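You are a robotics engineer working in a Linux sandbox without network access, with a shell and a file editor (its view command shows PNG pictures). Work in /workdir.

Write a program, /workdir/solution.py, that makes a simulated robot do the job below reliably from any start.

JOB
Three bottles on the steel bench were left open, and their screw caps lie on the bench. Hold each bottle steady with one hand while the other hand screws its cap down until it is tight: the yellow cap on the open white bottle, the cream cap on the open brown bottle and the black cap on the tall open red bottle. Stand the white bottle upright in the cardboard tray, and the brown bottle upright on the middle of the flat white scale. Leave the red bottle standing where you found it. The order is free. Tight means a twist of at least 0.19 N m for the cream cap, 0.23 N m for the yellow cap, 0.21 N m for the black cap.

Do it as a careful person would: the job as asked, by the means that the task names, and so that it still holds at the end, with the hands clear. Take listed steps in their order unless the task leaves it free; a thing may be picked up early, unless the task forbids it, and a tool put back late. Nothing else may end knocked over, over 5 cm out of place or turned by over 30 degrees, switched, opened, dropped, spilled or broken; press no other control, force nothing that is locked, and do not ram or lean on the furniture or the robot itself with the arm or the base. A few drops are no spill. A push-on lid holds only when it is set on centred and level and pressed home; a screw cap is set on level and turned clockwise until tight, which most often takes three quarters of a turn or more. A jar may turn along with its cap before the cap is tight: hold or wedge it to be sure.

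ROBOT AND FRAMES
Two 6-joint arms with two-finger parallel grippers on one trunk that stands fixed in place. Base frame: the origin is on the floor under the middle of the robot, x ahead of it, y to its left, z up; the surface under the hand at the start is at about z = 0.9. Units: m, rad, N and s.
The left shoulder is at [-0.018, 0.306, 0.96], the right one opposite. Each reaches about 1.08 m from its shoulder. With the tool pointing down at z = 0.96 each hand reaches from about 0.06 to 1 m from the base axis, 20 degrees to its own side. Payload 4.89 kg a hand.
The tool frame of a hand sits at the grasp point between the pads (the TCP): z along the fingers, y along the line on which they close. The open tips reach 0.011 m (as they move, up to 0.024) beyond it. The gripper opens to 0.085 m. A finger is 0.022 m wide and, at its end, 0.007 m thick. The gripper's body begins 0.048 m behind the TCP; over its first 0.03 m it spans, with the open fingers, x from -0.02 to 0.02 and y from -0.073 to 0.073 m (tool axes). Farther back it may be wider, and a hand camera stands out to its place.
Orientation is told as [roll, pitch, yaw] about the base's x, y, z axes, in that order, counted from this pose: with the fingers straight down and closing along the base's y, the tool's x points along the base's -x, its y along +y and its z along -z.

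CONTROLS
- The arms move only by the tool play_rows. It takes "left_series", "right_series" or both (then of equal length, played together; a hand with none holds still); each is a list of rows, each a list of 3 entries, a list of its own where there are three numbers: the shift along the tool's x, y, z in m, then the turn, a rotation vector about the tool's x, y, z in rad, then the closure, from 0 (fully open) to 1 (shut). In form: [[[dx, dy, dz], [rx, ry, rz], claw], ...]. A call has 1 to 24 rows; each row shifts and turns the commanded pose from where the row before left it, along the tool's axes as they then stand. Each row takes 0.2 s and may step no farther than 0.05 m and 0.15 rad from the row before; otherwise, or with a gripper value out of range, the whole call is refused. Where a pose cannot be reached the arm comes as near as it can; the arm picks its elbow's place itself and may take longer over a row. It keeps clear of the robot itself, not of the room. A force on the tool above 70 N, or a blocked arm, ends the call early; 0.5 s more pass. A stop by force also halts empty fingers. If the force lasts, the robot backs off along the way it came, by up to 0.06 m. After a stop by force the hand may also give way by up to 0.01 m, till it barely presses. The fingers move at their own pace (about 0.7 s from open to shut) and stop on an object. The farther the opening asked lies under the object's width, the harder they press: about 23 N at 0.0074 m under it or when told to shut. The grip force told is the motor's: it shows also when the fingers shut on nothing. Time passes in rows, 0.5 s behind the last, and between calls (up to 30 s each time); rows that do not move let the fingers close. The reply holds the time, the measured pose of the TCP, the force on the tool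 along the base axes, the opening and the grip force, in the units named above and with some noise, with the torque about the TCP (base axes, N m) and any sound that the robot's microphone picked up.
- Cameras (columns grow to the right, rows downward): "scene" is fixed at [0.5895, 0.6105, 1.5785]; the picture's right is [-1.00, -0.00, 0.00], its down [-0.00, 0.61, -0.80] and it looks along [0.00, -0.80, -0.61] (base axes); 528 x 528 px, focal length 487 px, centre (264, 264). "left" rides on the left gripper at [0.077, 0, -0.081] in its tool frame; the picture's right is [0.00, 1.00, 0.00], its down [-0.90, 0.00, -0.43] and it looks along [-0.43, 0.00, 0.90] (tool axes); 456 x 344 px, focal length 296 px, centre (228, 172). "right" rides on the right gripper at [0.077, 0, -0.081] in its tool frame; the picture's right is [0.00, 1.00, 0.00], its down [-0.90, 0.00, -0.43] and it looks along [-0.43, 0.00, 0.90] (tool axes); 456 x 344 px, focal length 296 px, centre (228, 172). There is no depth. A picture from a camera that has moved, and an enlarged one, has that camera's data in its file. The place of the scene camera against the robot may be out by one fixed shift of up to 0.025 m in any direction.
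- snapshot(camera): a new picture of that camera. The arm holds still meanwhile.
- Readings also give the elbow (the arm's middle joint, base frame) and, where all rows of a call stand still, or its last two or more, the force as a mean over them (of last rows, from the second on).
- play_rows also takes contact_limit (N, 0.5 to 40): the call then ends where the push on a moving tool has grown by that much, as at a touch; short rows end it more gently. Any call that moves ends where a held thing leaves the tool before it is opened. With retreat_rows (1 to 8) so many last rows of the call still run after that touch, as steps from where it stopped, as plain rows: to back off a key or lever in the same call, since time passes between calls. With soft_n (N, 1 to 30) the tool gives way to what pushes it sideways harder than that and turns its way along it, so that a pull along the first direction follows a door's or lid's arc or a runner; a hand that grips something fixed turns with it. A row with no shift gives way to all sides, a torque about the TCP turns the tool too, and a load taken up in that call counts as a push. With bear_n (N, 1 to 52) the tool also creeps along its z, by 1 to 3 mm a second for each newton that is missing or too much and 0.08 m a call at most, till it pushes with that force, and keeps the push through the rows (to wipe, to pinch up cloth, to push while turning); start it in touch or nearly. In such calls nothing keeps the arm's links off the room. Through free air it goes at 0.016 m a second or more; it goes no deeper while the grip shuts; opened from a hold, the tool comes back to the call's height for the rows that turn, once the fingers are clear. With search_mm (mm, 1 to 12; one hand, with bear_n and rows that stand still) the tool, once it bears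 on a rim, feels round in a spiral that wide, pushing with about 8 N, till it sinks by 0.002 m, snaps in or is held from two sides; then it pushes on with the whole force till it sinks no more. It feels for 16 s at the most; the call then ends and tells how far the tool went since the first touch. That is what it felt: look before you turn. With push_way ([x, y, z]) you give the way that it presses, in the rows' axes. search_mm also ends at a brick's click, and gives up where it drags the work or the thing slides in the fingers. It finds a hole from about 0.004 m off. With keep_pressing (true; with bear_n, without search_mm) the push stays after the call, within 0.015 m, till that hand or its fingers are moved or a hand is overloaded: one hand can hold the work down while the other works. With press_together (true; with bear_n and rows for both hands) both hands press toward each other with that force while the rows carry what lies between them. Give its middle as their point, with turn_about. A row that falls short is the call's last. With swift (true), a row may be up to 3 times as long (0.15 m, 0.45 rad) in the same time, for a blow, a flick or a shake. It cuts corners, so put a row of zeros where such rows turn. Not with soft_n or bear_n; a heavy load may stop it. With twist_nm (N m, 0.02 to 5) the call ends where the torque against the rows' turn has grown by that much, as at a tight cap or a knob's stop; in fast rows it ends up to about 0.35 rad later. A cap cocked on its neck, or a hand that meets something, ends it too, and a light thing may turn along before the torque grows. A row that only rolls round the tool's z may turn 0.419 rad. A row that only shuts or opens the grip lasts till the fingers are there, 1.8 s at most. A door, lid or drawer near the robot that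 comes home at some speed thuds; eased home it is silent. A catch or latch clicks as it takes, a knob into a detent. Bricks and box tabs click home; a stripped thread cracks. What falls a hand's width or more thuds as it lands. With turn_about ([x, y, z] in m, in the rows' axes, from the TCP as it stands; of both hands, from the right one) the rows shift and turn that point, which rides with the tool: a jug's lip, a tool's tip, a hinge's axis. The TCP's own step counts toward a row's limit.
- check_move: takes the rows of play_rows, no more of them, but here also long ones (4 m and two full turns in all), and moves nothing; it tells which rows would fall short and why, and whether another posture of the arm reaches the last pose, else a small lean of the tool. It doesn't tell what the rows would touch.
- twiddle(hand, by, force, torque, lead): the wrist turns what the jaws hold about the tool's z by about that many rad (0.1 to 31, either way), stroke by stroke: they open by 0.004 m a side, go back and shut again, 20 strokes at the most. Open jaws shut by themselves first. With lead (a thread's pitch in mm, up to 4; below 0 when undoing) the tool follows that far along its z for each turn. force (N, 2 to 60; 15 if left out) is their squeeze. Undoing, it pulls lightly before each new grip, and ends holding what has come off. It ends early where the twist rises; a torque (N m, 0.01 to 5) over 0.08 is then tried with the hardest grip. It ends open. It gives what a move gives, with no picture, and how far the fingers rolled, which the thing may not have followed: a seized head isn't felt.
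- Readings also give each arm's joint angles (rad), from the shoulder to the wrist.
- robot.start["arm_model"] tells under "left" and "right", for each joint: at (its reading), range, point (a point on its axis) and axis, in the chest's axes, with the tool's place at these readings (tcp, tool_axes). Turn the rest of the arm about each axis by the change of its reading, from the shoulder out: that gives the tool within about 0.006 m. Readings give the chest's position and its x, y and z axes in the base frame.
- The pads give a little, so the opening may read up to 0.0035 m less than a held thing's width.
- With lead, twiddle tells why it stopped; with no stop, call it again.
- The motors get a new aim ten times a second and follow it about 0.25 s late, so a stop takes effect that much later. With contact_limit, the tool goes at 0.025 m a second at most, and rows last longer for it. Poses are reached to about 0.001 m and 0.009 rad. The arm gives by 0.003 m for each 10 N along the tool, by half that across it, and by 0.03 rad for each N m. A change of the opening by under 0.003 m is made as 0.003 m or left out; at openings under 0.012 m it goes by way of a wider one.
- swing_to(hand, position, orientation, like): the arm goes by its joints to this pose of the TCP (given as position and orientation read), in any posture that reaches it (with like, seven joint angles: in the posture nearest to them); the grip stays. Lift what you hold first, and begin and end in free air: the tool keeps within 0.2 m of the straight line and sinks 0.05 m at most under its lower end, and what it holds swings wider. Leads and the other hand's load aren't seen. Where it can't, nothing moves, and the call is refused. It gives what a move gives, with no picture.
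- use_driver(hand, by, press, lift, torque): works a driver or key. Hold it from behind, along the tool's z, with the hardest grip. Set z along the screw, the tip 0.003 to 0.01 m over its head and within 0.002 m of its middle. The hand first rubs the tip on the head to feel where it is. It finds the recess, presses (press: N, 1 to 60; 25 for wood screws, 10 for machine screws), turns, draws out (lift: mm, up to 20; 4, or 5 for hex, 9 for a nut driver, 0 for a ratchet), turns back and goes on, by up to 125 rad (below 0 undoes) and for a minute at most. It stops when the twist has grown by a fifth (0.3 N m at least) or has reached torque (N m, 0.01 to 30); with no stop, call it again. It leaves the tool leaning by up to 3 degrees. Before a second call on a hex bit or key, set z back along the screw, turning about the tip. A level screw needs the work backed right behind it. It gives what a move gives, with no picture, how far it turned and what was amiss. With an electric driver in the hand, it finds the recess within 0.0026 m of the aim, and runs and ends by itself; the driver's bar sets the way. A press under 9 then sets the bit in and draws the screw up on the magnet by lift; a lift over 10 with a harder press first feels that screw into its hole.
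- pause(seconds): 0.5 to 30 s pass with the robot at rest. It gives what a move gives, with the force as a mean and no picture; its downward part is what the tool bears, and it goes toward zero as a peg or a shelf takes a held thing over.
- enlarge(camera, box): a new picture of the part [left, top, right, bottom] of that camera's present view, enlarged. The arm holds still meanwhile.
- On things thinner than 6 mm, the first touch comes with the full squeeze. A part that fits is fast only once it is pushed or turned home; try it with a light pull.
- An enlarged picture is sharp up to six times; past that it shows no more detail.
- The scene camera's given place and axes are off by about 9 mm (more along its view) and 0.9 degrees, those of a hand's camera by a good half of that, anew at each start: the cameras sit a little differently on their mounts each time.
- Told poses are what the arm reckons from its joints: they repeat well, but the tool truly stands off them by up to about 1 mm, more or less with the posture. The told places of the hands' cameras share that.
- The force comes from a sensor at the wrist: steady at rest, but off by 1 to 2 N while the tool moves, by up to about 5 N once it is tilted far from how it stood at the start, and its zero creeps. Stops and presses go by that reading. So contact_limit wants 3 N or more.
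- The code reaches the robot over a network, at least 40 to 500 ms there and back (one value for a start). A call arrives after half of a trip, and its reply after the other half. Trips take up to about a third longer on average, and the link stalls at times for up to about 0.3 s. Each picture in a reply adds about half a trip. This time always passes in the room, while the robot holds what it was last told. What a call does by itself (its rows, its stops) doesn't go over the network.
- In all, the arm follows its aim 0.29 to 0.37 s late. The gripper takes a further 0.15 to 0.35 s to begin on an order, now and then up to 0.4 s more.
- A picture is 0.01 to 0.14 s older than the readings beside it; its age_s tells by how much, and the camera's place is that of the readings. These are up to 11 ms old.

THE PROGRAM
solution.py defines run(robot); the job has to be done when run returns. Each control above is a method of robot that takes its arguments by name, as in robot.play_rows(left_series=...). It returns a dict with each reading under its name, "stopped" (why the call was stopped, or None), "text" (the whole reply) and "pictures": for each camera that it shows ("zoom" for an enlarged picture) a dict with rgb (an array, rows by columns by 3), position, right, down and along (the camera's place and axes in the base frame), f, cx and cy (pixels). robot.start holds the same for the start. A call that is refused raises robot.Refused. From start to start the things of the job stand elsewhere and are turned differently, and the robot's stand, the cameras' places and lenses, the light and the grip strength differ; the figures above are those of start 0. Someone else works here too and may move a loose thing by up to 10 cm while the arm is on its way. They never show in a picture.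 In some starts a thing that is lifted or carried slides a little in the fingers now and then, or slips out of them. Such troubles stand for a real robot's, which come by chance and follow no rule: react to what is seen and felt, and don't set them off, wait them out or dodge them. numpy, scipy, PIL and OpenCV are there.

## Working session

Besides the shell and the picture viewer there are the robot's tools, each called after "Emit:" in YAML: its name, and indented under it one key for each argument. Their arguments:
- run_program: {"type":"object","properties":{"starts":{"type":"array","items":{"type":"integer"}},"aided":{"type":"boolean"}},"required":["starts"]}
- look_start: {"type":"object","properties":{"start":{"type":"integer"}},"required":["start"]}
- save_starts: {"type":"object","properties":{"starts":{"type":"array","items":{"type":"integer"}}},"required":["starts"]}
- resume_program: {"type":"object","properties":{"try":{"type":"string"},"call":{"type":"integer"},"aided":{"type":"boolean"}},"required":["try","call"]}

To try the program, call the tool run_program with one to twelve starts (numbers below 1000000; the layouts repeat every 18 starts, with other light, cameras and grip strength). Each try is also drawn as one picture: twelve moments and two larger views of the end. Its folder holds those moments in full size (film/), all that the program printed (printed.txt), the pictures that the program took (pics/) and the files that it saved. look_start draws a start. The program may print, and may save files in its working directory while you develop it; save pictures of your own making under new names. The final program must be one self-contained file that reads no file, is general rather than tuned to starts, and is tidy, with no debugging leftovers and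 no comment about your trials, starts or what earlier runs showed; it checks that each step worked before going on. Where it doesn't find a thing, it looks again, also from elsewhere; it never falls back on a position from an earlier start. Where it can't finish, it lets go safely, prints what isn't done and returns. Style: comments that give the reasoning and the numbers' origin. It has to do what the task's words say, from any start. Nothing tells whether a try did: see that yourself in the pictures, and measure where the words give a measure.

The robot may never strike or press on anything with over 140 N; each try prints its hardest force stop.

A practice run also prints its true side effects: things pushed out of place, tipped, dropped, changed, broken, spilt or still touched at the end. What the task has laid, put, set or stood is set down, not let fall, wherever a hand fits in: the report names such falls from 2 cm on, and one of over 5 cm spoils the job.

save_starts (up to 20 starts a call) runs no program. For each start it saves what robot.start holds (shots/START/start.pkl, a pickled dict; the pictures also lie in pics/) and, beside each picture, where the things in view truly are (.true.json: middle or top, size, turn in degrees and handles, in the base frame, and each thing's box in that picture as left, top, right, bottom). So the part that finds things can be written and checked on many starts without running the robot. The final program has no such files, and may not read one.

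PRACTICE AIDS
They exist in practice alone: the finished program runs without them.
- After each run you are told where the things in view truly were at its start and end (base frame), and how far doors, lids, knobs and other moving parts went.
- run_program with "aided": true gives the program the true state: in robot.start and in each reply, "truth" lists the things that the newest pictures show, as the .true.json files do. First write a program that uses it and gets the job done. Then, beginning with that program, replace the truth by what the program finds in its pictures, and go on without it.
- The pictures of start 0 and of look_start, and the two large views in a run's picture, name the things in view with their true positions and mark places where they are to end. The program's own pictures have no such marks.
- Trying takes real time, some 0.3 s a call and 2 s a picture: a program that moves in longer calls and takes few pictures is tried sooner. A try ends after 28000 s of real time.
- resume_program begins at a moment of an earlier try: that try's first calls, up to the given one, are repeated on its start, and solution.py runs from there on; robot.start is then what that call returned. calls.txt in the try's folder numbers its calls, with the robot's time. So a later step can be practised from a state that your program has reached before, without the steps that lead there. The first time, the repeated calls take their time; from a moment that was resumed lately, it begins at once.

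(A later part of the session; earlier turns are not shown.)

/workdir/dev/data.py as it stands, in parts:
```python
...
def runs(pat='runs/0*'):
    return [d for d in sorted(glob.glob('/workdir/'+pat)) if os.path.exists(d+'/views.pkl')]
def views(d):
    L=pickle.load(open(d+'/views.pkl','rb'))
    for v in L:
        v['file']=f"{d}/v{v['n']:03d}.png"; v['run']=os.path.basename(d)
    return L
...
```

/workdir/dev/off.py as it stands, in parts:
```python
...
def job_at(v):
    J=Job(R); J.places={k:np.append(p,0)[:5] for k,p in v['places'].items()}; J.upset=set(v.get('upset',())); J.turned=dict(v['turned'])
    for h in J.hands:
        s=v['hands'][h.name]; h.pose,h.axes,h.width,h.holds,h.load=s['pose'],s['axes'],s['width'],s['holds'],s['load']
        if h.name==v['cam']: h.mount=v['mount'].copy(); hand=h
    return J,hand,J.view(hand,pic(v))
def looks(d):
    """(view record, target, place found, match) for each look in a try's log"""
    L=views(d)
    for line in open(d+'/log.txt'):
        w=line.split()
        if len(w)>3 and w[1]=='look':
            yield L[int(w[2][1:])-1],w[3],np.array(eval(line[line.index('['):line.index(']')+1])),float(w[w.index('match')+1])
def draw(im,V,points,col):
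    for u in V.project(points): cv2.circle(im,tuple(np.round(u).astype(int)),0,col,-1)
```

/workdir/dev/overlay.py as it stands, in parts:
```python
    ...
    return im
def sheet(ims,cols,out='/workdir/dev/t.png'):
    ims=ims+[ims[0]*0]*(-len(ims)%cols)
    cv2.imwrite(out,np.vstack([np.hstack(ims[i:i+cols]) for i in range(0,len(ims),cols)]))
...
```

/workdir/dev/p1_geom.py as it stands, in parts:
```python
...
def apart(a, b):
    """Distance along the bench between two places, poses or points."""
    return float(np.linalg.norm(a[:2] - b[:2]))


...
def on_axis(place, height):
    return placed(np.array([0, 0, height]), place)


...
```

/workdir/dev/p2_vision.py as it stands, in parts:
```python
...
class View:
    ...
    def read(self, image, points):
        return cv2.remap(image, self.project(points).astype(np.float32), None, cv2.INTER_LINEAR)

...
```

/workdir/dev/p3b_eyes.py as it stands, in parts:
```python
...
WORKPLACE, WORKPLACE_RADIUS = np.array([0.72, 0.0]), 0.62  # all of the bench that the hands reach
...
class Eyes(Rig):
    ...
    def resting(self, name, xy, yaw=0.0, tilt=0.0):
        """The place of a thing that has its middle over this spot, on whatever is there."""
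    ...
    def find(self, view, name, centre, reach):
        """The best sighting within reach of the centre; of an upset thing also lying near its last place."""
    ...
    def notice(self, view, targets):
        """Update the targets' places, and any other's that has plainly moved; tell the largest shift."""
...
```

```bash
cd /workdir; sed -n 331,660p dev/p4_job.py; cat dev/p9_dev.py; cat dev/mk.sh dev/state.py dev/off.py dev/rep.sh
```

```text
                if vouched or self.look(hand, name) < 0.008:
                    break
            except Setback:
                # It has been moved, or doesn't stand out from what is behind it. Straight up is
                # clear of it either way, and a look from above tells which.
                self.move(hand, shifted(hand.pose, up=0.15))
                self.watch(name)
                vouched = apart(before, self.places[name]) < 0.01
        else:
            raise Setback(f"{TITLES[name]} is not seen twice in one place")
        self.move(hand, grip_pose(grip, self.places[name], path[0][3]), step=0.015)
        self.lift_hold(hand, name, grip.width)
        self.haul(hand, grip, path, target)


# ---------------------------------------------------------------------------------------------
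# Screwing caps on
# ---------------------------------------------------------------------------------------------

def hold_pose(name, place, yaw, lean):
    """The hand that steadies a bottle: low on its body, with its own body 5 mm off it.

    The body's upper corner is 48 mm behind the TCP and 20 mm to the side, by the robot's description.
    """
    behind = BOTTLES[name].radius + 0.005 - (0.048 * np.sin(lean) - 0.02 * np.cos(lean))
    return shifted(np.array([*on_axis(place, 0.135 if name == "red" else 0.09), yaw, lean]), back=behind)


def rim_pose(name, place, yaw):
    """The hand whose cap just touches the bottle's rim."""
    top = mouth(name, place)
    return grip_pose(cap_grip(BOTTLES[name].cap), through(top, 0.0, 0.0, 0.0), yaw)


class Capping(Carrying):
    """One hand holds a bottle while the other screws its cap down."""

    def hold_options(self, name, place, capper):
        """The least room that the two hands have at this bottle, and the holder's best yaw and lean."""
        holder, cap = self.other(capper), BOTTLES[name].cap
        if name in NOT_ROUND:  # only its flat sides fit between the fingers
            yaws = holder.facing(place) + wrap(place[2] + np.array([0, np.pi]) - holder.facing(place))
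        else:
            yaws = holder.facing(place) + np.radians(np.arange(-70, 71, 10))
        over = [np.array([*(mouth(name, place) + (0, 0, up)), capper.facing(place), 0]) for up in (0.01, HOVER)]
        reach = self.room(capper, over, hand_balls(0.03), [name, cap], ()).min()
        # These leans keep the holder's wrist off the bench and under the other hand.
        holds = np.array([hold_pose(name, place, yaw, lean) for yaw in yaws for lean in np.radians((65, 57))])
        ways = np.array([[shifted(pose, up, back) for up, back in ((0, 0), (0, 0.035), (0, 0.07), (0.08, 0.07))]
                         for pose in holds])
        room = self.room(holder, ways, hand_balls(OPEN), [name, cap],
                         capper.linkage.balls(over[0], hand_balls(0.03))).min(1)
        score = room.clip(max=0.04) - 0.004 * np.abs(holds[:, 3] - holder.facing(place) / 2) + 0.02 * holds[:, 4]
        best = score.argmax()
        return min(room[best], reach), holds[best, 3:]

    def plan_hold(self, name, place):
        """(room, hand) for the hand that is to do the screwing: the nearer one, if both have room."""
        options = [(self.hold_options(name, place, capper)[0], capper) for capper in self.hands]
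        return max(options, key=lambda option: min(option[0], 0.025) - 0.001 * apart(place, option[1].linkage.base))

    def bring_in_reach(self, name):
        """Move a bottle that the two hands cannot both get at, by as little as will do and toward the robot."""
        here = self.places[name]
        turns = np.radians((0, -20, 20, -40, 40, -65, 65)) if name in NOT_ROUND else (0.0,)
        shifts = [reach * heading(way) for reach in (0.04, 0.08, 0.13, 0.2)
                  for way in np.radians(np.arange(90, 271, 30))] + [np.zeros(2)]
        nearest = min(place[0] for place in self.places.values())  # the bench reaches at least this far
        for shift, turn in sorted(itertools.product(shifts, turns),
                                  key=lambda change: np.linalg.norm(change[0]) + 0.05 * abs(change[1])):
            spot = np.array([*(here[:2] + shift), here[2] + turn, 0.0, 0.0])
            if spot[0] > nearest and self.plan_hold(name, spot)[0] >= 0.025 and self.plan_carry(name, spot):
                self.carry(name, spot)
                return
        raise Setback(f"there is no place where both hands reach {TITLES[name]}")

    def hold(self, capper, name):
        """Take hold of the bottle with the free hand, while the one with the cap watches from above."""
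        holder = self.other(capper)
        self.jaws(holder, OPEN)
        for _ in range(5):
            if self.places[name][4] or self.hold_options(name, self.places[name], capper)[0] < 0.008:
                raise Setback(f"{TITLES[name]} no longer stands where both hands reach it")
            turns = np.radians(np.arange(-60, 61, 15))
            poses, room = self.hovering(capper, name, turns)
            self.travel(capper, poses[(room - 0.003 * np.abs(turns)).argmax()])
            capper.check_hold()
            if self.look(capper, name) > 0.01:
                continue
            turn = self.hold_options(name, self.places[name], capper)[1]
            self.travel(holder, shifted(hold_pose(name, self.places[name], *turn), back=0.07))
            if self.look(capper, name) < 0.005:
                self.move(holder, hold_pose(name, self.places[name], *turn), step=0.015)
                self.shut_on(holder, name, 2 * BOTTLES[name].thin)
                holder.take(name)
                return
        raise Setback(f"{TITLES[name]} is not seen twice in one place")

    def stroke_range(self, capper, name):
        """The yaws between which the hand can turn over the bottle, with its camera clear of the other hand."""
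        place, cap = self.places[name], BOTTLES[name].cap
        yaws = capper.facing(place) + np.linspace(-2.8, 2.8, 57)
        poses = [shifted(rim_pose(name, place, yaw), up=0.004 - CAPS[cap].height) for yaw in yaws]
        room = self.room(capper, poses, hand_balls(0.045), [name, cap])
        for least in (0.015, 0.008, 0.003):
            runs, count = ndimage.label(room > least)
            if count:
                free = yaws[runs == 1 + np.bincount(runs)[1:].argmax()]
                if free[-1] - free[0] > 1.2:
                    return free[-1], free[0]
        raise Setback(f"there is no room to turn the hand over {TITLES[name]}")

    def seat(self, capper, name, yaw):
        """Set the cap over the neck, or, where it is on already, bring the open fingers down round it."""
        cap = BOTTLES[name].cap
        self.move(capper, np.array([*(mouth(name, self.places[name]) + (0, 0, HOVER)), yaw, 0]))
        capper.check_hold()
        if self.look(capper, name) > 0.015:  # closing on it shifts a bottle by a few mm at most
            raise Setback(f"{TITLES[name]} is not seen in the hand that holds it")
        rim = rim_pose(name, self.places[name], yaw)
        if name in self.turned:
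            self.jaws(capper, 2 * CAPS[cap].radius + 0.014)
            self.move(capper, shifted(rim, up=0.006 - CAPS[cap].height), step=0.01)
            return
        # Feel down slowly, from high enough for a cap that has slid in the fingers. A cap that is
        # over the neck sinks 10 mm or more before it meets the thread. One that stops short of
        # 5 mm is on the rim: press it, and then feel round for the neck.
        self.settle(capper, shifted(rim, up=0.018))
        self.move(capper, shifted(rim, up=0.003 - CAPS[cap].height), step=0.002, contact_limit=4)
        for options in ({}, {"search_mm": 6}):
            if capper.pose[2] > rim[2] - 0.005:
                self.play(capper, [[[0, 0, 0], [0, 0, 0], 1.0]] * 4, bear_n=8, **options)
        capper.check_hold()
        if capper.pose[2] > rim[2] - 0.005:
            if cap in self.upset:  # its two ends look alike, so after a fall it may be the wrong way up
                self.upturned.add(cap)
            raise Setback(f"{TITLES[cap]} did not go over the neck")
        capper.take(None)
        self.turned[name] = 0.0

    def regrip(self, capper, name, centre, yaw):
        """Open, turn to the yaw and close on the cap again; tell what the wrist reads with no twist on it.

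        Opening also lets a cap that was held askew settle level on the neck.
        """
        cap = BOTTLES[name].cap
        self.jaws(capper, 2 * CAPS[cap].radius + 0.014)
        self.move(capper, np.array([*centre, capper.pose[2], yaw, 0]))
        zero = capper.twist
        self.shut_on(capper, cap, 2 * CAPS[cap].radius)
        return zero

    def screw(self, capper, name, first, last):
        """Turn the cap clockwise in long strokes, bearing on it lightly, until it is tight."""
        tight, centre = CAPS[BOTTLES[name].cap].tight, capper.pose[:2]
        stroke = first - last - 0.6  # the rest is kept for the last small steps
        count = int(np.ceil(stroke / 0.2))
        while self.turned[name] < 16:
            zero, twist = self.regrip(capper, name, centre, first), 0.0
            # The stop comes late, so it is set at half the twist asked for. The rest is done in
            # small steps and measured at rest. The reading is good to about 0.03 N m, so they go
            # on to twice that beyond the job's figure, and 0.04 N m beyond it counts as tight.
            if self.play(capper, [[[0, 0, 0], [0, 0, stroke / count], 1.0]] * count, bear_n=5, twist_nm=0.1):
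                for _ in range(8):
                    self.play(capper, [[[0, 0, 0], [0, 0, 0.05], 1.0]])
                    twist = max(twist, capper.twist - zero)
                    if twist >= tight + 0.07:
                        break
            self.turned[name] += max(first - capper.pose[3], 0.3)
            if twist >= tight + 0.04:
                break
        # A cap takes three quarters of a turn or more. One that is stiff before 4 rad is cocked,
        # and one that still spins after two and a half turns hasn't found the thread.
        if not 4 < self.turned[name] < 16:
            self.unscrew(capper, name, centre, first, last)
            raise Setback(f"{TITLES[BOTTLES[name].cap]} did not run down the thread")
        self.tight.add(name)

    def unscrew(self, capper, name, centre, first, last):
        """Turn a cap back off, rising with its thread (about 5 mm a turn), and lift it if it comes."""
        cap, back = BOTTLES[name].cap, min(self.turned[name], 8) + 1
        count = int(np.ceil(back / (first - last)))
        for _ in range(count):
            self.regrip(capper, name, centre, last)
            self.move(capper, capper.pose + [0, 0, 0.0008 * back / count, back / count, 0])
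        self.turned[name] = 0.0
        if not self.move(capper, shifted(capper.pose, up=0.03), step=0.003, contact_limit=10):
            del self.turned[name]
            grip = cap_grip(cap)
            place = through(withdrawn(capper.pose, -grip.depth)[:3], grip.height, 0.0, 0.0)
            capper.take(cap, load_balls(cap, place, capper.pose))

    def cap_bottle(self, name):
        self.stand_up(name)
        if self.plan_hold(name, self.places[name])[0] < 0.012:
            self.bring_in_reach(name)
        capper = self.plan_hold(name, self.places[name])[1]
        holder = self.other(capper)
        self.park(holder)
        self.calibrate(capper, name)
        if name not in self.turned:
            self.fetch_cap(capper, BOTTLES[name].cap)
        self.hold(capper, name)
        first, last = self.stroke_range(capper, name)
        self.seat(capper, name, first)
        self.screw(capper, name, first, last)
        self.let_go(capper)
        self.let_go(holder)


# ---------------------------------------------------------------------------------------------
# The whole job
# ---------------------------------------------------------------------------------------------

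class Job(Capping):
    """Goes round the bottles until each is capped and seen standing in its place."""

    def stand(self, name):
        """Where a bottle is to end: in the middle of its goal, or where it was found."""
        goal = BOTTLES[name].goal
        return self.resting(name, self.places[goal]) if goal else self.origins.get(name, self.places[name])

    def astray(self, name):
        """Is it lying, turned or off its place? The tray has room to spare; the scale's middle is asked for."""
        place, spot = self.places[name], self.stand(name)
        turned = name in NOT_ROUND and abs(np.sin(place[2] - spot[2])) > 0.15
        return place[4] or turned or apart(place, spot) > (0.03 if name == "white" else 0.015)

    def deliver(self, name):
        """Carry a bottle until it is seen standing in its place; tell how many carries that took."""
        goal = [BOTTLES[name].goal] if BOTTLES[name].goal else []
        for carried in range(4):
            near = apart(self.places[name], self.stand(name)) < 0.08
            self.watch(*goal, *([name] if near or not goal else []))
            if near and not self.astray(name):
                self.upset.discard(name)
                return carried
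            if carried < 3:
                self.carry(name, self.stand(name))
        raise Setback(f"{TITLES[name]} does not come to stand in its place")

    def require(self, name):
        if name not in self.places:
            raise Setback(f"{TITLES[name]} is not found")
        if name in self.unseen:
            self.watch(name)

    def finish(self, name):
        """Do what is left to do for one bottle; tell whether that was nothing but a look."""
        bottle, was_open = BOTTLES[name], name not in self.tight
        if any(hand.holds for hand in self.hands):
            raise Setback("a hand is not free")
        self.require(name)
        if was_open:
            if name not in self.turned:
                self.require(bottle.cap)
            self.cap_bottle(name)
        if bottle.goal:
            self.require(bottle.goal)
        return self.deliver(name) == 0 and not was_open

    def free(self, hand):
        """Get a hand clear without dropping anything. A cap stays in it until a spot for it has been seen."""
        name = hand.holds
        if name in CAPS and hand.still_holds():
            self.move(hand, shifted(hand.pose, up=0.03))
            return
        if hand.load.size:  # whatever it carried now is, or soon will be, under the hand
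            self.places[name] = self.resting(name, hand.pose, self.places[name][2])
            if name in BOTTLES and hand.width > 0.02:
                self.move(hand, shifted(hand.pose, up=BENCH + 0.03 - hand.pose[2]), step=0.004, contact_limit=5)
        if hand.claw == 1 or self.room(hand, [hand.pose])[0] < 0.01:
            self.let_go(hand)

    def recover(self, name):
        """After a setback at this bottle: clear the hands, the upper one first, and look the bench over."""
        cap = BOTTLES[name].cap
        self.upset.add(name)
        if not any(hand.holds == cap and hand.still_holds() for hand in self.hands):
            self.upset.add(cap)
        hands = sorted(self.hands, key=lambda hand: -hand.pose[2])
        for step, hand in itertools.product((self.free, self.park), hands):
            with contextlib.suppress(Setback):
                step(hand)
        self.survey()
        for hand in hands:
            if hand.holds in CAPS:
                with contextlib.suppress(Setback):
                    self.park(self.other(hand))
                    hand.check_hold()
                    self.put_cap(hand)

    def work(self):
        self.survey(self.first_views())
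        troubles = {}
        # Work at one bottle could disturb another, so the job ends with a round that only looks.
        for _ in range(8):
            untouched = []
            for name in BOTTLES:
                try:
                    untouched.append(self.finish(name))
                    troubles.pop(name, None)
                except Setback as setback:
                    troubles[name] = setback
                    print(f"Looking again, since {setback}.")
                    self.recover(name)
            if all(untouched) and not troubles:
                break
        for hand in self.hands:
            with contextlib.suppress(Setback):
                self.park(hand)
        for name, setback in troubles.items():
            lack = "is not seen standing in its place" if name in self.tight else "is not capped tight"
            print(f"Not done: {TITLES[name]} {lack}, since {setback}.")


def run(robot):
    Job(robot).work()


# ======== dev tail ========
import pickle, time, traceback, functools
LOG = []; TRUTH = {}; RAW = {}; T = [0.0]
def log(*a):
    with open("log.txt", "a") as f:
        print(f"{T[0]:6.1f}", " ".join(str(np.round(x, 3).tolist() if isinstance(x, (np.ndarray, float, np.floating)) else x) for x in a), file=f)
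NAMES={'fabric whitener bottle':'white','pine disinfectant bottle':'brown','red floor cleaner bottle':'red','display tray':'tray','kitchen scale pan':'scale','black cap':'black','cream cap':'cream','yellow cap':'yellow'}
def take_truth(self, reply):
    for th in reply.get("truth", []):
        if th["name"] in NAMES:
            n = NAMES[th["name"]]; p = th.get("centre", th.get("top"))
            foot = th["foot_top_z"][0] - BENCH if "foot_top_z" in th else 0.0
            new = np.array([p[0], p[1], np.radians(th["yaw"]) + (np.pi / 2 if n == "scale" else 0), foot, 0])
            if n in TRUTH and n in self.on_bench() and np.linalg.norm(new[:2] - TRUTH[n][:2]) > 0.008 and np.linalg.norm(new[:2] - self.places.get(n, new)[:2]) > 0.02 and n not in [h.holds for h in self.hands]:
                log("TRUTH MOVED", n, TRUTH[n], new, th.get("tilt"))
            TRUTH[n] = new; RAW[n] = th
_call = Rig.call; N = [0]
def call(self, control, **options):
    reply = _call(self, control, **options); N[0] += 1
    T[0] = reply.get("time_s", T[0]); take_truth(self, reply)
    odd = [k for k in reply if not k.startswith(("left", "right", "chest", "text", "truth", "pict", "stopped", "time", "taken", "the left", "the right", "every row")) and "times;" not in k]
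    opts = {k: v for k, v in options.items() if not k.endswith("series")}
    if control == "check_move":
        if "fall short" in reply["text"]: log("CHECK", reply["text"][:160])
    elif odd or (control == "play_rows" and (opts or reply.get("stopped"))):
        h = self.hands["right_series" in options]
        log("ODD" if odd or not opts or "left the tool" in str(reply.get("stopped")) else "  play", N[0], h.name, opts, str(reply.get("stopped"))[14:90], h.pose * (1e3, 1e3, 1e3, 1, 1), "w", h.width, "F", reply[h.name + "_ft_force"], "M", h.twist, {k: reply[k] for k in odd} or "")
    return reply
Rig.call = call
_view = Eyes.view
def view(self, hand, picture=None):
    if picture: take_truth(self, self.robot.start)
    pic = picture or self.call("snapshot", camera=hand.name)["pictures"][hand.name]
    n = len(LOG) + 1
    cv2.imwrite(f"v{n:03d}.png", np.ascontiguousarray(pic["rgb"][:, :, ::-1]))
    LOG.append(dict(n=n, tag=traceback.extract_stack()[-3].name, cam=hand.name, pic={k: v for k, v in pic.items() if k != "rgb"}, truth=dict(TRUTH), raw=dict(RAW), mount=hand.mount.copy(),
                    places={k: v.copy() for k, v in self.places.items()}, turned=dict(self.turned), upset=set(self.upset), hands={h.name: dict(pose=h.pose, axes=h.axes, width=h.width, holds=h.holds, load=h.load) for h in self.hands}))
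    pickle.dump(LOG, open("views.pkl", "wb"))
    return _view(self, hand, pic)
Eyes.view = view
def err(self, n):
    return np.round((self.places[n][:2] - TRUTH[n][:2]) * 1e3, 1).tolist() if n in TRUTH and n in self.places else ""
_notice = Eyes.notice
def notice(self, view, targets):
    before = dict(self.places); t = time.process_time()
    try:
        return _notice(self, view, targets)
    finally:
        for n, p in self.places.items():
            if p is not before[n] or n in targets:
                s = self.refit(view, n)
                log("  look" if n in targets else "NOTICED", f"v{len(LOG)}", n, p, "shift", round(float(np.linalg.norm(p[:2] - before[n][:2])) * 1e3, 1), "match", s.match, "seen", s.seen, "err", err(self, n), "cpu", round(time.process_time() - t, 1))
Eyes.notice = notice
def traced(cls, name, after=None):
    fn = getattr(cls, name)
    @functools.wraps(fn)
    def w(self, *a, **k):
        log(name, f"#{N[0]}", *[x.name if isinstance(x, Hand) else x for x in a if isinstance(x, (Hand, str, float, np.floating))])
        try:
            r = fn(self, *a, **k)
        except Setback as s:
            log("SETBACK in", name, str(s)); raise
        if after: log("  ->", name, *after(self, r, *a))
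        return r
    setattr(cls, name, w)
traced(Eyes, "survey", lambda s, r, *a: [f"v{len(LOG)}", {k: (np.round(v, 3).tolist(), err(s, k)) for k, v in s.places.items()}, "UNSEEN" if s.unseen else "", s.unseen or ""])
traced(Eyes, "calibrate", lambda s, r, h, n: [h.mount * 1e3])
traced(Job, "screw", lambda s, r, h, n, *a: [s.turned[n], h.twist, h.pose[2] - mouth(n, s.places[n])[2]])
traced(Job, "approach", lambda s, r, *a: [r[0].name, np.array(r[1]), np.array(r[2])])
_lg = Job.let_go
def let_go(self, hand):
    if hand.load.size and hasattr(self, "_h"): log("  -> haul slid", (hand.pose[2] - self._h) * 1e3)
    _lg(self, hand)
Job.let_go = let_go
_sd = Job.set_down
def set_down(self, hand, grip, place):
    self._h = grip_pose(grip, place, 0.0)[2]; _sd(self, hand, grip, place)
Job.set_down = set_down
_ht = View.held_tilt
def held_tilt(self, *a):
    r = _ht(self, *a); log("ODD TILT" if r else "  tilt", f"v{len(LOG)}", np.degrees(r)); return r
View.held_tilt = held_tilt
traced(Job, "plan_turn", lambda s, r, *a: [r[0].name, np.array(r[1]), r[2], r[3], r[4]])
for _n in ("pick_cap", "put_cap", "hold", "seat", "unscrew", "bring_in_reach", "carry", "haul", "recover", "finish"): traced(Job, _n)
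traced(Eyes, "watch")
traced(Job, "cap_bottle")
_ph = Job.bring_in_reach
def bir(self, name):
    log("BRING room", self.plan_hold(name, self.places[name])[0] * 1e3); return _ph(self, name)
Job.bring_in_reach = bir
def run(robot):
    t = time.process_time()
    job = Job(robot)
    try:
        job.work()
    finally:
        log("END cpu", time.process_time() - t, "calls", N[0], "views", len(LOG))
#!/bin/bash
cd /workdir; cat dev/p1_geom.py dev/p2_vision.py dev/p3_motion.py dev/p3b_eyes.py dev/p4_job.py > solution.py
[ "$1" = final ] || cat dev/p9_dev.py $1 >> solution.py
python3 -c "import ast;ast.parse(open('solution.py').read())"
"""print a literal that restores the Job's knowledge as it was at a view of an earlier try: state.py RUN VIEW"""
import sys; sys.path.insert(0,'/workdir/dev')
from data import *
L=views('/workdir/runs/'+sys.argv[1]); n=int(sys.argv[2]); v=L[n-1]
r=lambda a: np.round(a,5).tolist()
mounts={w['cam']:r(w['mount']) for w in L[:n]}
for w in L[n:]:
    if w['cam'] not in mounts or not np.any(mounts[w['cam']]): mounts[w['cam']]=r(w['mount'])
print("STATE =",dict(places={k:r(p) for k,p in v['places'].items()},turned={k:float(t) for k,t in v['turned'].items()},mounts=mounts))
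print('''def restore(robot):
    job = Job(robot); job.places = {k: np.append(p, 0)[:5] for k, p in STATE["places"].items()}; job.turned = dict(STATE["turned"]); job.tight = {k for k, t in job.turned.items() if t > 7}
    for h in job.hands:
        h.mount = np.array(STATE["mounts"][h.name]); h.calibrated = bool(h.mount[3]); h.claw = 1.0 if robot.start[h.name + "_finger_force"] > 10 else float(np.clip(1 - h.width / OPEN, 0, 1))
    job.fence_in()
    return job
def raw(n): return {k: v for k, v in RAW.get(n, {}).items() if k in ("centre", "tilt", "yaw", "foot_top_z")}
''')
"""offline stand-in for Eyes on the views that a try saved"""
import sys; sys.path.insert(0,'/workdir/dev')
from data import *
exec(''.join(open(f'/workdir/dev/{f}.py').read() for f in('p1_geom','p2_vision','p3_motion','p3b_eyes','p4_job')))
class R:
    class Refused(Exception): pass
    start=pickle.load(open('/workdir/shots/0/start.pkl','rb'))
def job_at(v):
    J=Job(R); J.places={k:np.append(p,0)[:5] for k,p in v['places'].items()}; J.upset=set(v.get('upset',())); J.turned=dict(v['turned'])
    for h in J.hands:
        s=v['hands'][h.name]; h.pose,h.axes,h.width,h.holds,h.load=s['pose'],s['axes'],s['width'],s['holds'],s['load']
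        if h.name==v['cam']: h.mount=v['mount'].copy(); hand=h
    return J,hand,J.view(hand,pic(v))
def looks(d):
    """(view record, target, place found, match) for each look in a try's log"""
    L=views(d)
    for line in open(d+'/log.txt'):
        w=line.split()
        if len(w)>3 and w[1]=='look':
            yield L[int(w[2][1:])-1],w[3],np.array(eval(line[line.index('['):line.index(']')+1])),float(w[w.index('match')+1])
def draw(im,V,points,col):
    for u in V.project(points): cv2.circle(im,tuple(np.round(u).astype(int)),0,col,-1)
#!/bin/bash
# one line per try plus everything unusual
for d in /workdir/runs/$1_start*; do echo "== $(basename $d) $(tail -1 $d/log.txt | cut -c1-60) | screw $(grep -e '-> screw' $d/log.txt | awk '{printf "%.2f/%s/%s ",$4,$5,$6}')| slid $(grep -e '-> haul' $d/log.txt | awk '{printf "%s ",$5}')| search $(grep -c search_mm $d/log.txt)"; grep -E "SETBACK|ODD|NOTICED|MOVED|UNSEEN|BRING|CHECK|unscrew" $d/log.txt | cut -c1-${2:-190}; awk '/  look/{for(i=1;i<NF;i++) if($i=="shift" && $(i+1)>15) print}' $d/log.txt | cut -c1-150; done
```

```bash
cd /workdir; cat dev/data.py; ls runs; ls runs/013_start107 | head -50; nproc; cat dev/x1.py dev/x2.py
```

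```text
import glob,pickle,os,cv2,numpy as np
def runs(pat='runs/0*'):
    return [d for d in sorted(glob.glob('/workdir/'+pat)) if os.path.exists(d+'/views.pkl')]
def views(d):
    L=pickle.load(open(d+'/views.pkl','rb'))
    for v in L:
        v['file']=f"{d}/v{v['n']:03d}.png"; v['run']=os.path.basename(d)
    return L
def pic(v):
    return dict(v['pic'],rgb=np.ascontiguousarray(cv2.imread(v['file'])[:,:,::-1]))
def project(p,X):
    d=np.asarray(X,float)-p['position']
    return np.stack([p['cx']+p['f']*(d@p['right'])/(d@p['along']),p['cy']+p['f']*(d@p['down'])/(d@p['along'])],-1)
def scatter(series,xr,yr,size=(620,480),title=''):
    im=np.full((size[1],size[0],3),255,np.uint8)
    tx=lambda x:int((x-xr[0])/(xr[1]-xr[0])*size[0]); ty=lambda y:int((yr[1]-y)/(yr[1]-yr[0])*size[1])
    for k,(r,t) in enumerate(((xr,tx),(yr,ty))):
        st=10**np.floor(np.log10((r[1]-r[0])/2.5)); st*=(2 if (r[1]-r[0])/st>14 else 1)
        for a in np.arange(np.ceil(r[0]/st)*st,r[1],st):
            if k==0: cv2.line(im,(t(a),0),(t(a),size[1]),(225,225,225)); cv2.putText(im,f'{a:.3g}' if abs(a)>1e-9 else '0',(t(a),size[1]-3),0,0.35,(0,0,0))
            else: cv2.line(im,(0,t(a)),(size[0],t(a)),(225,225,225)); cv2.putText(im,f'{a:.3g}' if abs(a)>1e-9 else '0',(0,t(a)),0,0.35,(0,0,0))
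    for x,y,c in series:
        for a,b in zip(x,y): cv2.circle(im,(tx(a),ty(b)),2,c,-1)
    cv2.putText(im,title,(60,14),0,0.5,(0,0,0))
    return im
002_start0
003_start9
004_start0
005_start0
006_start0
007_start0
007_start3
007_start5
008_start3
009_start11
010_start0
010_start1
010_start2
010_start3
010_start4
010_start6
011_start10
011_start11
011_start12
011_start13
011_start14
011_start15
011_start16
011_start17
011_start19
011_start7
011_start8
011_start9
012_start20
012_start21
013_start100
013_start101
013_start102
013_start103
013_start104
013_start105
013_start106
013_start107
013_start108
013_start109
013_start110
013_start111
014_start107
015_start107
016_start107
calls.txt
film
film.png
log.txt
pics
printed.txt
solution.py
v001.png
v002.png
v003.png
v004.png
v005.png
v006.png
v007.png
v008.png
v009.png
v010.png
v011.png
v012.png
v013.png
v014.png
v015.png
v016.png
v017.png
v018.png
v019.png
v020.png
v021.png
v022.png
v023.png
v024.png
v025.png
v026.png
v027.png
v028.png
v029.png
v030.png
v031.png
v032.png
v033.png
v034.png
v035.png
v036.png
v037.png
v038.png
v039.png
v040.png
v041.png
v042.png
v043.png
2
def run(robot):
    job = restore(robot); hand = job.hands[0]
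    def see(tag):
        job.view(hand); print(tag, f"v{len(LOG)}", np.round(hand.pose, 4).tolist(), hand.width, raw("brown"))
    def roll(t0, t1, L=0.127, r=0.029, force=8):
        s = np.sign(t0 + t1)
        dx = (-s * r * np.cos(t1) + L * np.sin(t1)) - (-s * r * np.cos(t0) + L * np.sin(t0))
        rows = job.rows(hand, sample([hand.pose, shifted(hand.pose, back=-dx)], 0.004, 1))
        r = robot.play_rows(left_series=[[[0, 0, 0], [0, 0, 0], 1.0]] * 2 + rows, bear_n=force, push_way=(-hand.axes[2]).tolist())
        hand.read(r); print(r["stopped"], r["left_ft_force"], r["left_moment"])
    see("start")
    for a, b in ((26, 17), (17, 8), (8, 0), (0, -8), (-8, -16), (-16, 0)):
        roll(np.radians(a), np.radians(b)); see(f"{a}->{b}")
    job.move(hand, shifted(hand.pose, up=0.03)); see("lifted")
def run(robot):
    job = restore(robot); hand = job.hands[0]
    def see(tag, name):
        job.view(hand); print(tag, f"v{len(LOG)}", np.round(hand.pose, 4).tolist(), hand.width, raw(name))
    def lean_to(deg): job.move(hand, np.append(hand.pose[:4], np.radians(deg)), turn=0.1)
    job.move(hand, shifted(hand.pose, up=0.03))
    hand.take("brown")
    for deg in (50, 70, 78, 85):
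        print(deg, job.room(hand, [np.append(hand.pose[:4], np.radians(deg))], ignore=["brown"]), job.room(hand, [np.append(shifted(hand.pose, up=-0.03)[:4], np.radians(deg))], ignore=["brown"]))
    for deg in (70, 79):
        lean_to(deg); see(f"brown{deg}", "brown")
    print(job.move(hand, shifted(hand.pose, up=-0.05), step=0.004, contact_limit=5), hand.pose)
    job.let_go(hand); see("released", "brown")
    job.places["brown"] = TRUTH["brown"] * (1, 1, 0, 1)
    for name, grips in (("brown", [(0.112, 55, 0.067), (0.178, 35, 0.03)]), ("white", [(0.138, 55, 0.067), (0.19, 20, 0.03)])):
        for h, deg, w in grips:
            grip = Grip(h, np.radians(deg), w); place = job.places[name]
            yaws = hand.facing(place) + np.radians(np.arange(-60, 61, 10))
            poses, room = job.grip_room(hand, name, grip, place, yaws)
            pose = poses[(room.clip(max=0.04) - 0.002 * np.abs(yaws - hand.facing(place))).argmax()]; print("room", room.max())
            job.jaws(hand, min(OPEN, w + 0.02)); job.travel(hand, stand_off(pose)); job.look(hand, name)
            pose = grip_pose(grip, job.places[name], pose[3]); job.move(hand, pose, step=0.015); job.jaws(hand, 0); hand.take(name)
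            up = shifted(pose, up=0.03 if name == "brown" else 0.07)
            for d in (0, 8, -16):
                job.move(hand, up + [0, 0, 0, 0, np.radians(d)], step=0.02, turn=0.1); see(f"{name} {h} {d}", name)
            job.move(hand, up, turn=0.1); job.move(hand, shifted(pose, up=0.01)); job.move(hand, shifted(pose, up=-0.01), step=0.004, contact_limit=5); job.let_go(hand)
```

```bash
cd /workdir; cat > dev/regress.py <<'EOF'
import sys,time; sys.path.insert(0,'/workdir/dev')
exec(open('/workdir/dev/off.py').read())
rng=np.random.default_rng(0)
bad=0;n=0;t0=time.time()
for d in runs('runs/'+sys.argv[1]):
    for v,name,found,match in looks(d):
        J,hand,V=job_at(v)
        if name not in J.places: continue
        try:
            s=J.notice(V,[name]); p=J.places[name]; e=apart(p,found)*1e3
            n+=1
            if e>2.5: bad+=1; print(v['run'],v['n'],v['tag'],name,'diff',round(e,1),'shift',round(s*1e3,1),'old match',match)
        except Setback as s:
            print(v['run'],v['n'],v['tag'],name,'SETBACK',s,'old match',match)
print(n,bad,time.time()-t0)
EOF
(timeout 550 python3 dev/regress.py '013_start10[0-5]' > /tmp/r1.txt 2>&1 &) ; timeout 550 python3 dev/regress.py '013_start1[01][016-9]' > /tmp/r2.txt 2>&1; sleep 5; cat /tmp/r1.txt /tmp/r2.txt
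```

```text
013_start100 20 carry brown diff 131.6 shift 10.8 old match 0.38
013_start100 21 carry brown SETBACK the brown bottle is not where it was old match 0.0
197 1 91.75858569145203
013_start100 20 carry brown diff 131.6 shift 10.8 old match 0.38
013_start100 21 carry brown SETBACK the brown bottle is not where it was old match 0.0
013_start107 20 watch brown SETBACK the brown bottle is not where it was old match 0.0
013_start107 20 watch scale diff 2.9 shift 3.3 old match 0.363
013_start107 21 watch brown SETBACK the brown bottle is not where it was old match 0.133
013_start107 21 watch scale diff 5.3 shift 5.7 old match 0.647
013_start107 22 watch brown SETBACK the brown bottle is not where it was old match 0.0
013_start107 22 watch scale diff 5.1 shift 5.5 old match 0.447
013_start107 23 watch brown SETBACK the brown bottle is not where it was old match 0.0
013_start107 23 watch scale diff 7.3 shift 7.7 old match 0.509
013_start107 24 watch brown SETBACK the brown bottle is not where it was old match 0.0
013_start107 25 watch brown SETBACK the brown bottle is not where it was old match 0.0
013_start107 25 watch scale diff 4.1 shift 4.5 old match 0.674
013_start107 45 watch brown SETBACK the brown bottle is not where it was old match 0.0
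013_start107 46 watch brown SETBACK the brown bottle is not where it was old match 0.133
013_start107 47 watch brown SETBACK the brown bottle is not where it was old match 0.0
013_start107 48 watch brown SETBACK the brown bottle is not where it was old match 0.0
013_start107 49 watch brown SETBACK the brown bottle is not where it was old match 0.0
013_start107 50 watch brown SETBACK the brown bottle is not where it was old match 0.0
013_start107 63 watch brown SETBACK the brown bottle is not where it was old match 0.0
013_start107 64 watch brown SETBACK the brown bottle is not where it was old match 0.123
013_start107 65 watch brown SETBACK the brown bottle is not where it was old match 0.0
013_start107 66 watch brown SETBACK the brown bottle is not where it was old match 0.0
013_start107 67 watch brown SETBACK the brown bottle is not where it was old match 0.0
013_start107 68 watch brown SETBACK the brown bottle is not where it was old match 0.0
013_start107 81 watch brown SETBACK the brown bottle is not where it was old match 0.0
013_start107 82 watch brown SETBACK the brown bottle is not where it was old match 0.143
013_start107 83 watch brown SETBACK the brown bottle is not where it was old match 0.0
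013_start107 84 watch brown SETBACK the brown bottle is not where it was old match 0.0
013_start107 85 watch brown SETBACK the brown bottle is not where it was old match 0.0
013_start107 86 watch brown SETBACK the brown bottle is not where it was old match 0.0
013_start107 99 watch brown SETBACK the brown bottle is not where it was old match 0.0
013_start107 100 watch brown SETBACK the brown bottle is not where it was old match 0.119
013_start107 101 watch brown SETBACK the brown bottle is not where it was old match 0.0
013_start107 102 watch brown SETBACK the brown bottle is not where it was old match 0.0
013_start107 103 watch brown SETBACK the brown bottle is not where it was old match 0.0
013_start107 104 watch brown SETBACK the brown bottle is not where it was old match 0.0
013_start107 117 watch brown SETBACK the brown bottle is not where it was old match 0.0
013_start107 118 watch brown SETBACK the brown bottle is not where it was old match 0.0
013_start107 119 watch brown SETBACK the brown bottle is not where it was old match 0.0
013_start107 120 watch brown SETBACK the brown bottle is not where it was old match 0.011
013_start107 121 watch brown SETBACK the brown bottle is not where it was old match 0.0
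013_start107 122 watch brown SETBACK the brown bottle is not where it was old match 0.0
013_start108 13 watch tray SETBACK the tray is not where it was old match 0.0
275 6 138.11670804023743
```

```bash
cd /workdir; cat > dev/t_lying.py <<'EOF'
import sys,time; sys.path.insert(0,'/workdir/dev')
exec(open('/workdir/dev/off.py').read())
L=views('/workdir/runs/013_start107')
ims=[]
for n in (20,21,22,23,24,25,26,27,28,29,30,31,32,33):
    v=L[n-1]; J,hand,V=job_at(v); J.upset={'brown','cream'}
    J.places['brown']=J.resting('brown',J.places['scale'])
    t=time.time(); s=J.find(V,'brown',WORKPLACE,WORKPLACE_RADIUS)
    print(n,v['tag'],v['cam'],np.round(s.place,3),np.round(on_axis(s.place,0.0925),3),round(float(s.match),2),round(float(s.seen),2),round(time.time()-t,1))
    im=cv2.imread(v['file'])
    if s.match: draw(im,V,s.points,(0,255,0))
    ims.append(im)
ims=ims[:12]
cv2.imwrite('/workdir/dev/t.png',np.vstack([np.hstack(ims[i:i+4]) for i in (0,4,8)]))
EOF
python3 dev/t_lying.py
```

```text
20 watch right [ 0.838 -0.062 -0.982  0.052  1.571] [ 0.889 -0.139  0.952] 0.48 1.0 2.8
21 watch left [ 0.847 -0.074 -0.982  0.034  1.571] [ 0.898 -0.151  0.934] 0.52 0.93 2.8
22 watch right [ 0.835 -0.062 -0.982  0.052  1.571] [ 0.886 -0.139  0.952] 0.44 1.0 2.7
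23 watch left [ 0.833 -0.066 -0.973  0.052  1.571] [ 0.885 -0.143  0.952] 0.53 1.0 2.5
24 watch right [ 0.84  -0.065 -0.982  0.052  1.571] [ 0.891 -0.142  0.952] 0.56 1.0 2.4
25 watch left [ 1.057 -0.104 -1.566  0.034  1.571] [ 1.057 -0.196  0.934] 0.32 1.0 2.2
26 survey left [ 0.833 -0.064 -0.982  0.052  1.571] [ 0.884 -0.14   0.952] 0.5 0.56 1.4
27 survey right [ 0.839 -0.064 -0.964  0.052  1.571] [ 0.892 -0.14   0.952] 0.44 1.0 1.7
28 survey left [ 0.599 -0.106  0.     0.     0.   ] [ 0.599 -0.106  0.992] 0.16 0.99 0.4
29 survey right [ 0.754 -0.118  3.416  0.034  1.571] [ 0.665 -0.144  0.934] 0.3 0.63 1.4
30 survey left [ 0.833 -0.065 -0.973  0.052  1.571] [ 0.885 -0.142  0.952] 0.57 1.0 1.7
31 survey right [ 0.837 -0.062 -0.982  0.052  1.571] [ 0.888 -0.139  0.952] 0.5 1.0 1.7
32 survey left [ 1.067 -0.106  4.647  0.034  1.571] [ 1.061 -0.199  0.934] 0.33 1.0 1.3
33 survey right [ 0.841 -0.06  -0.973  0.052  1.571] [ 0.893 -0.137  0.952] 0.46 0.77 1.6
```

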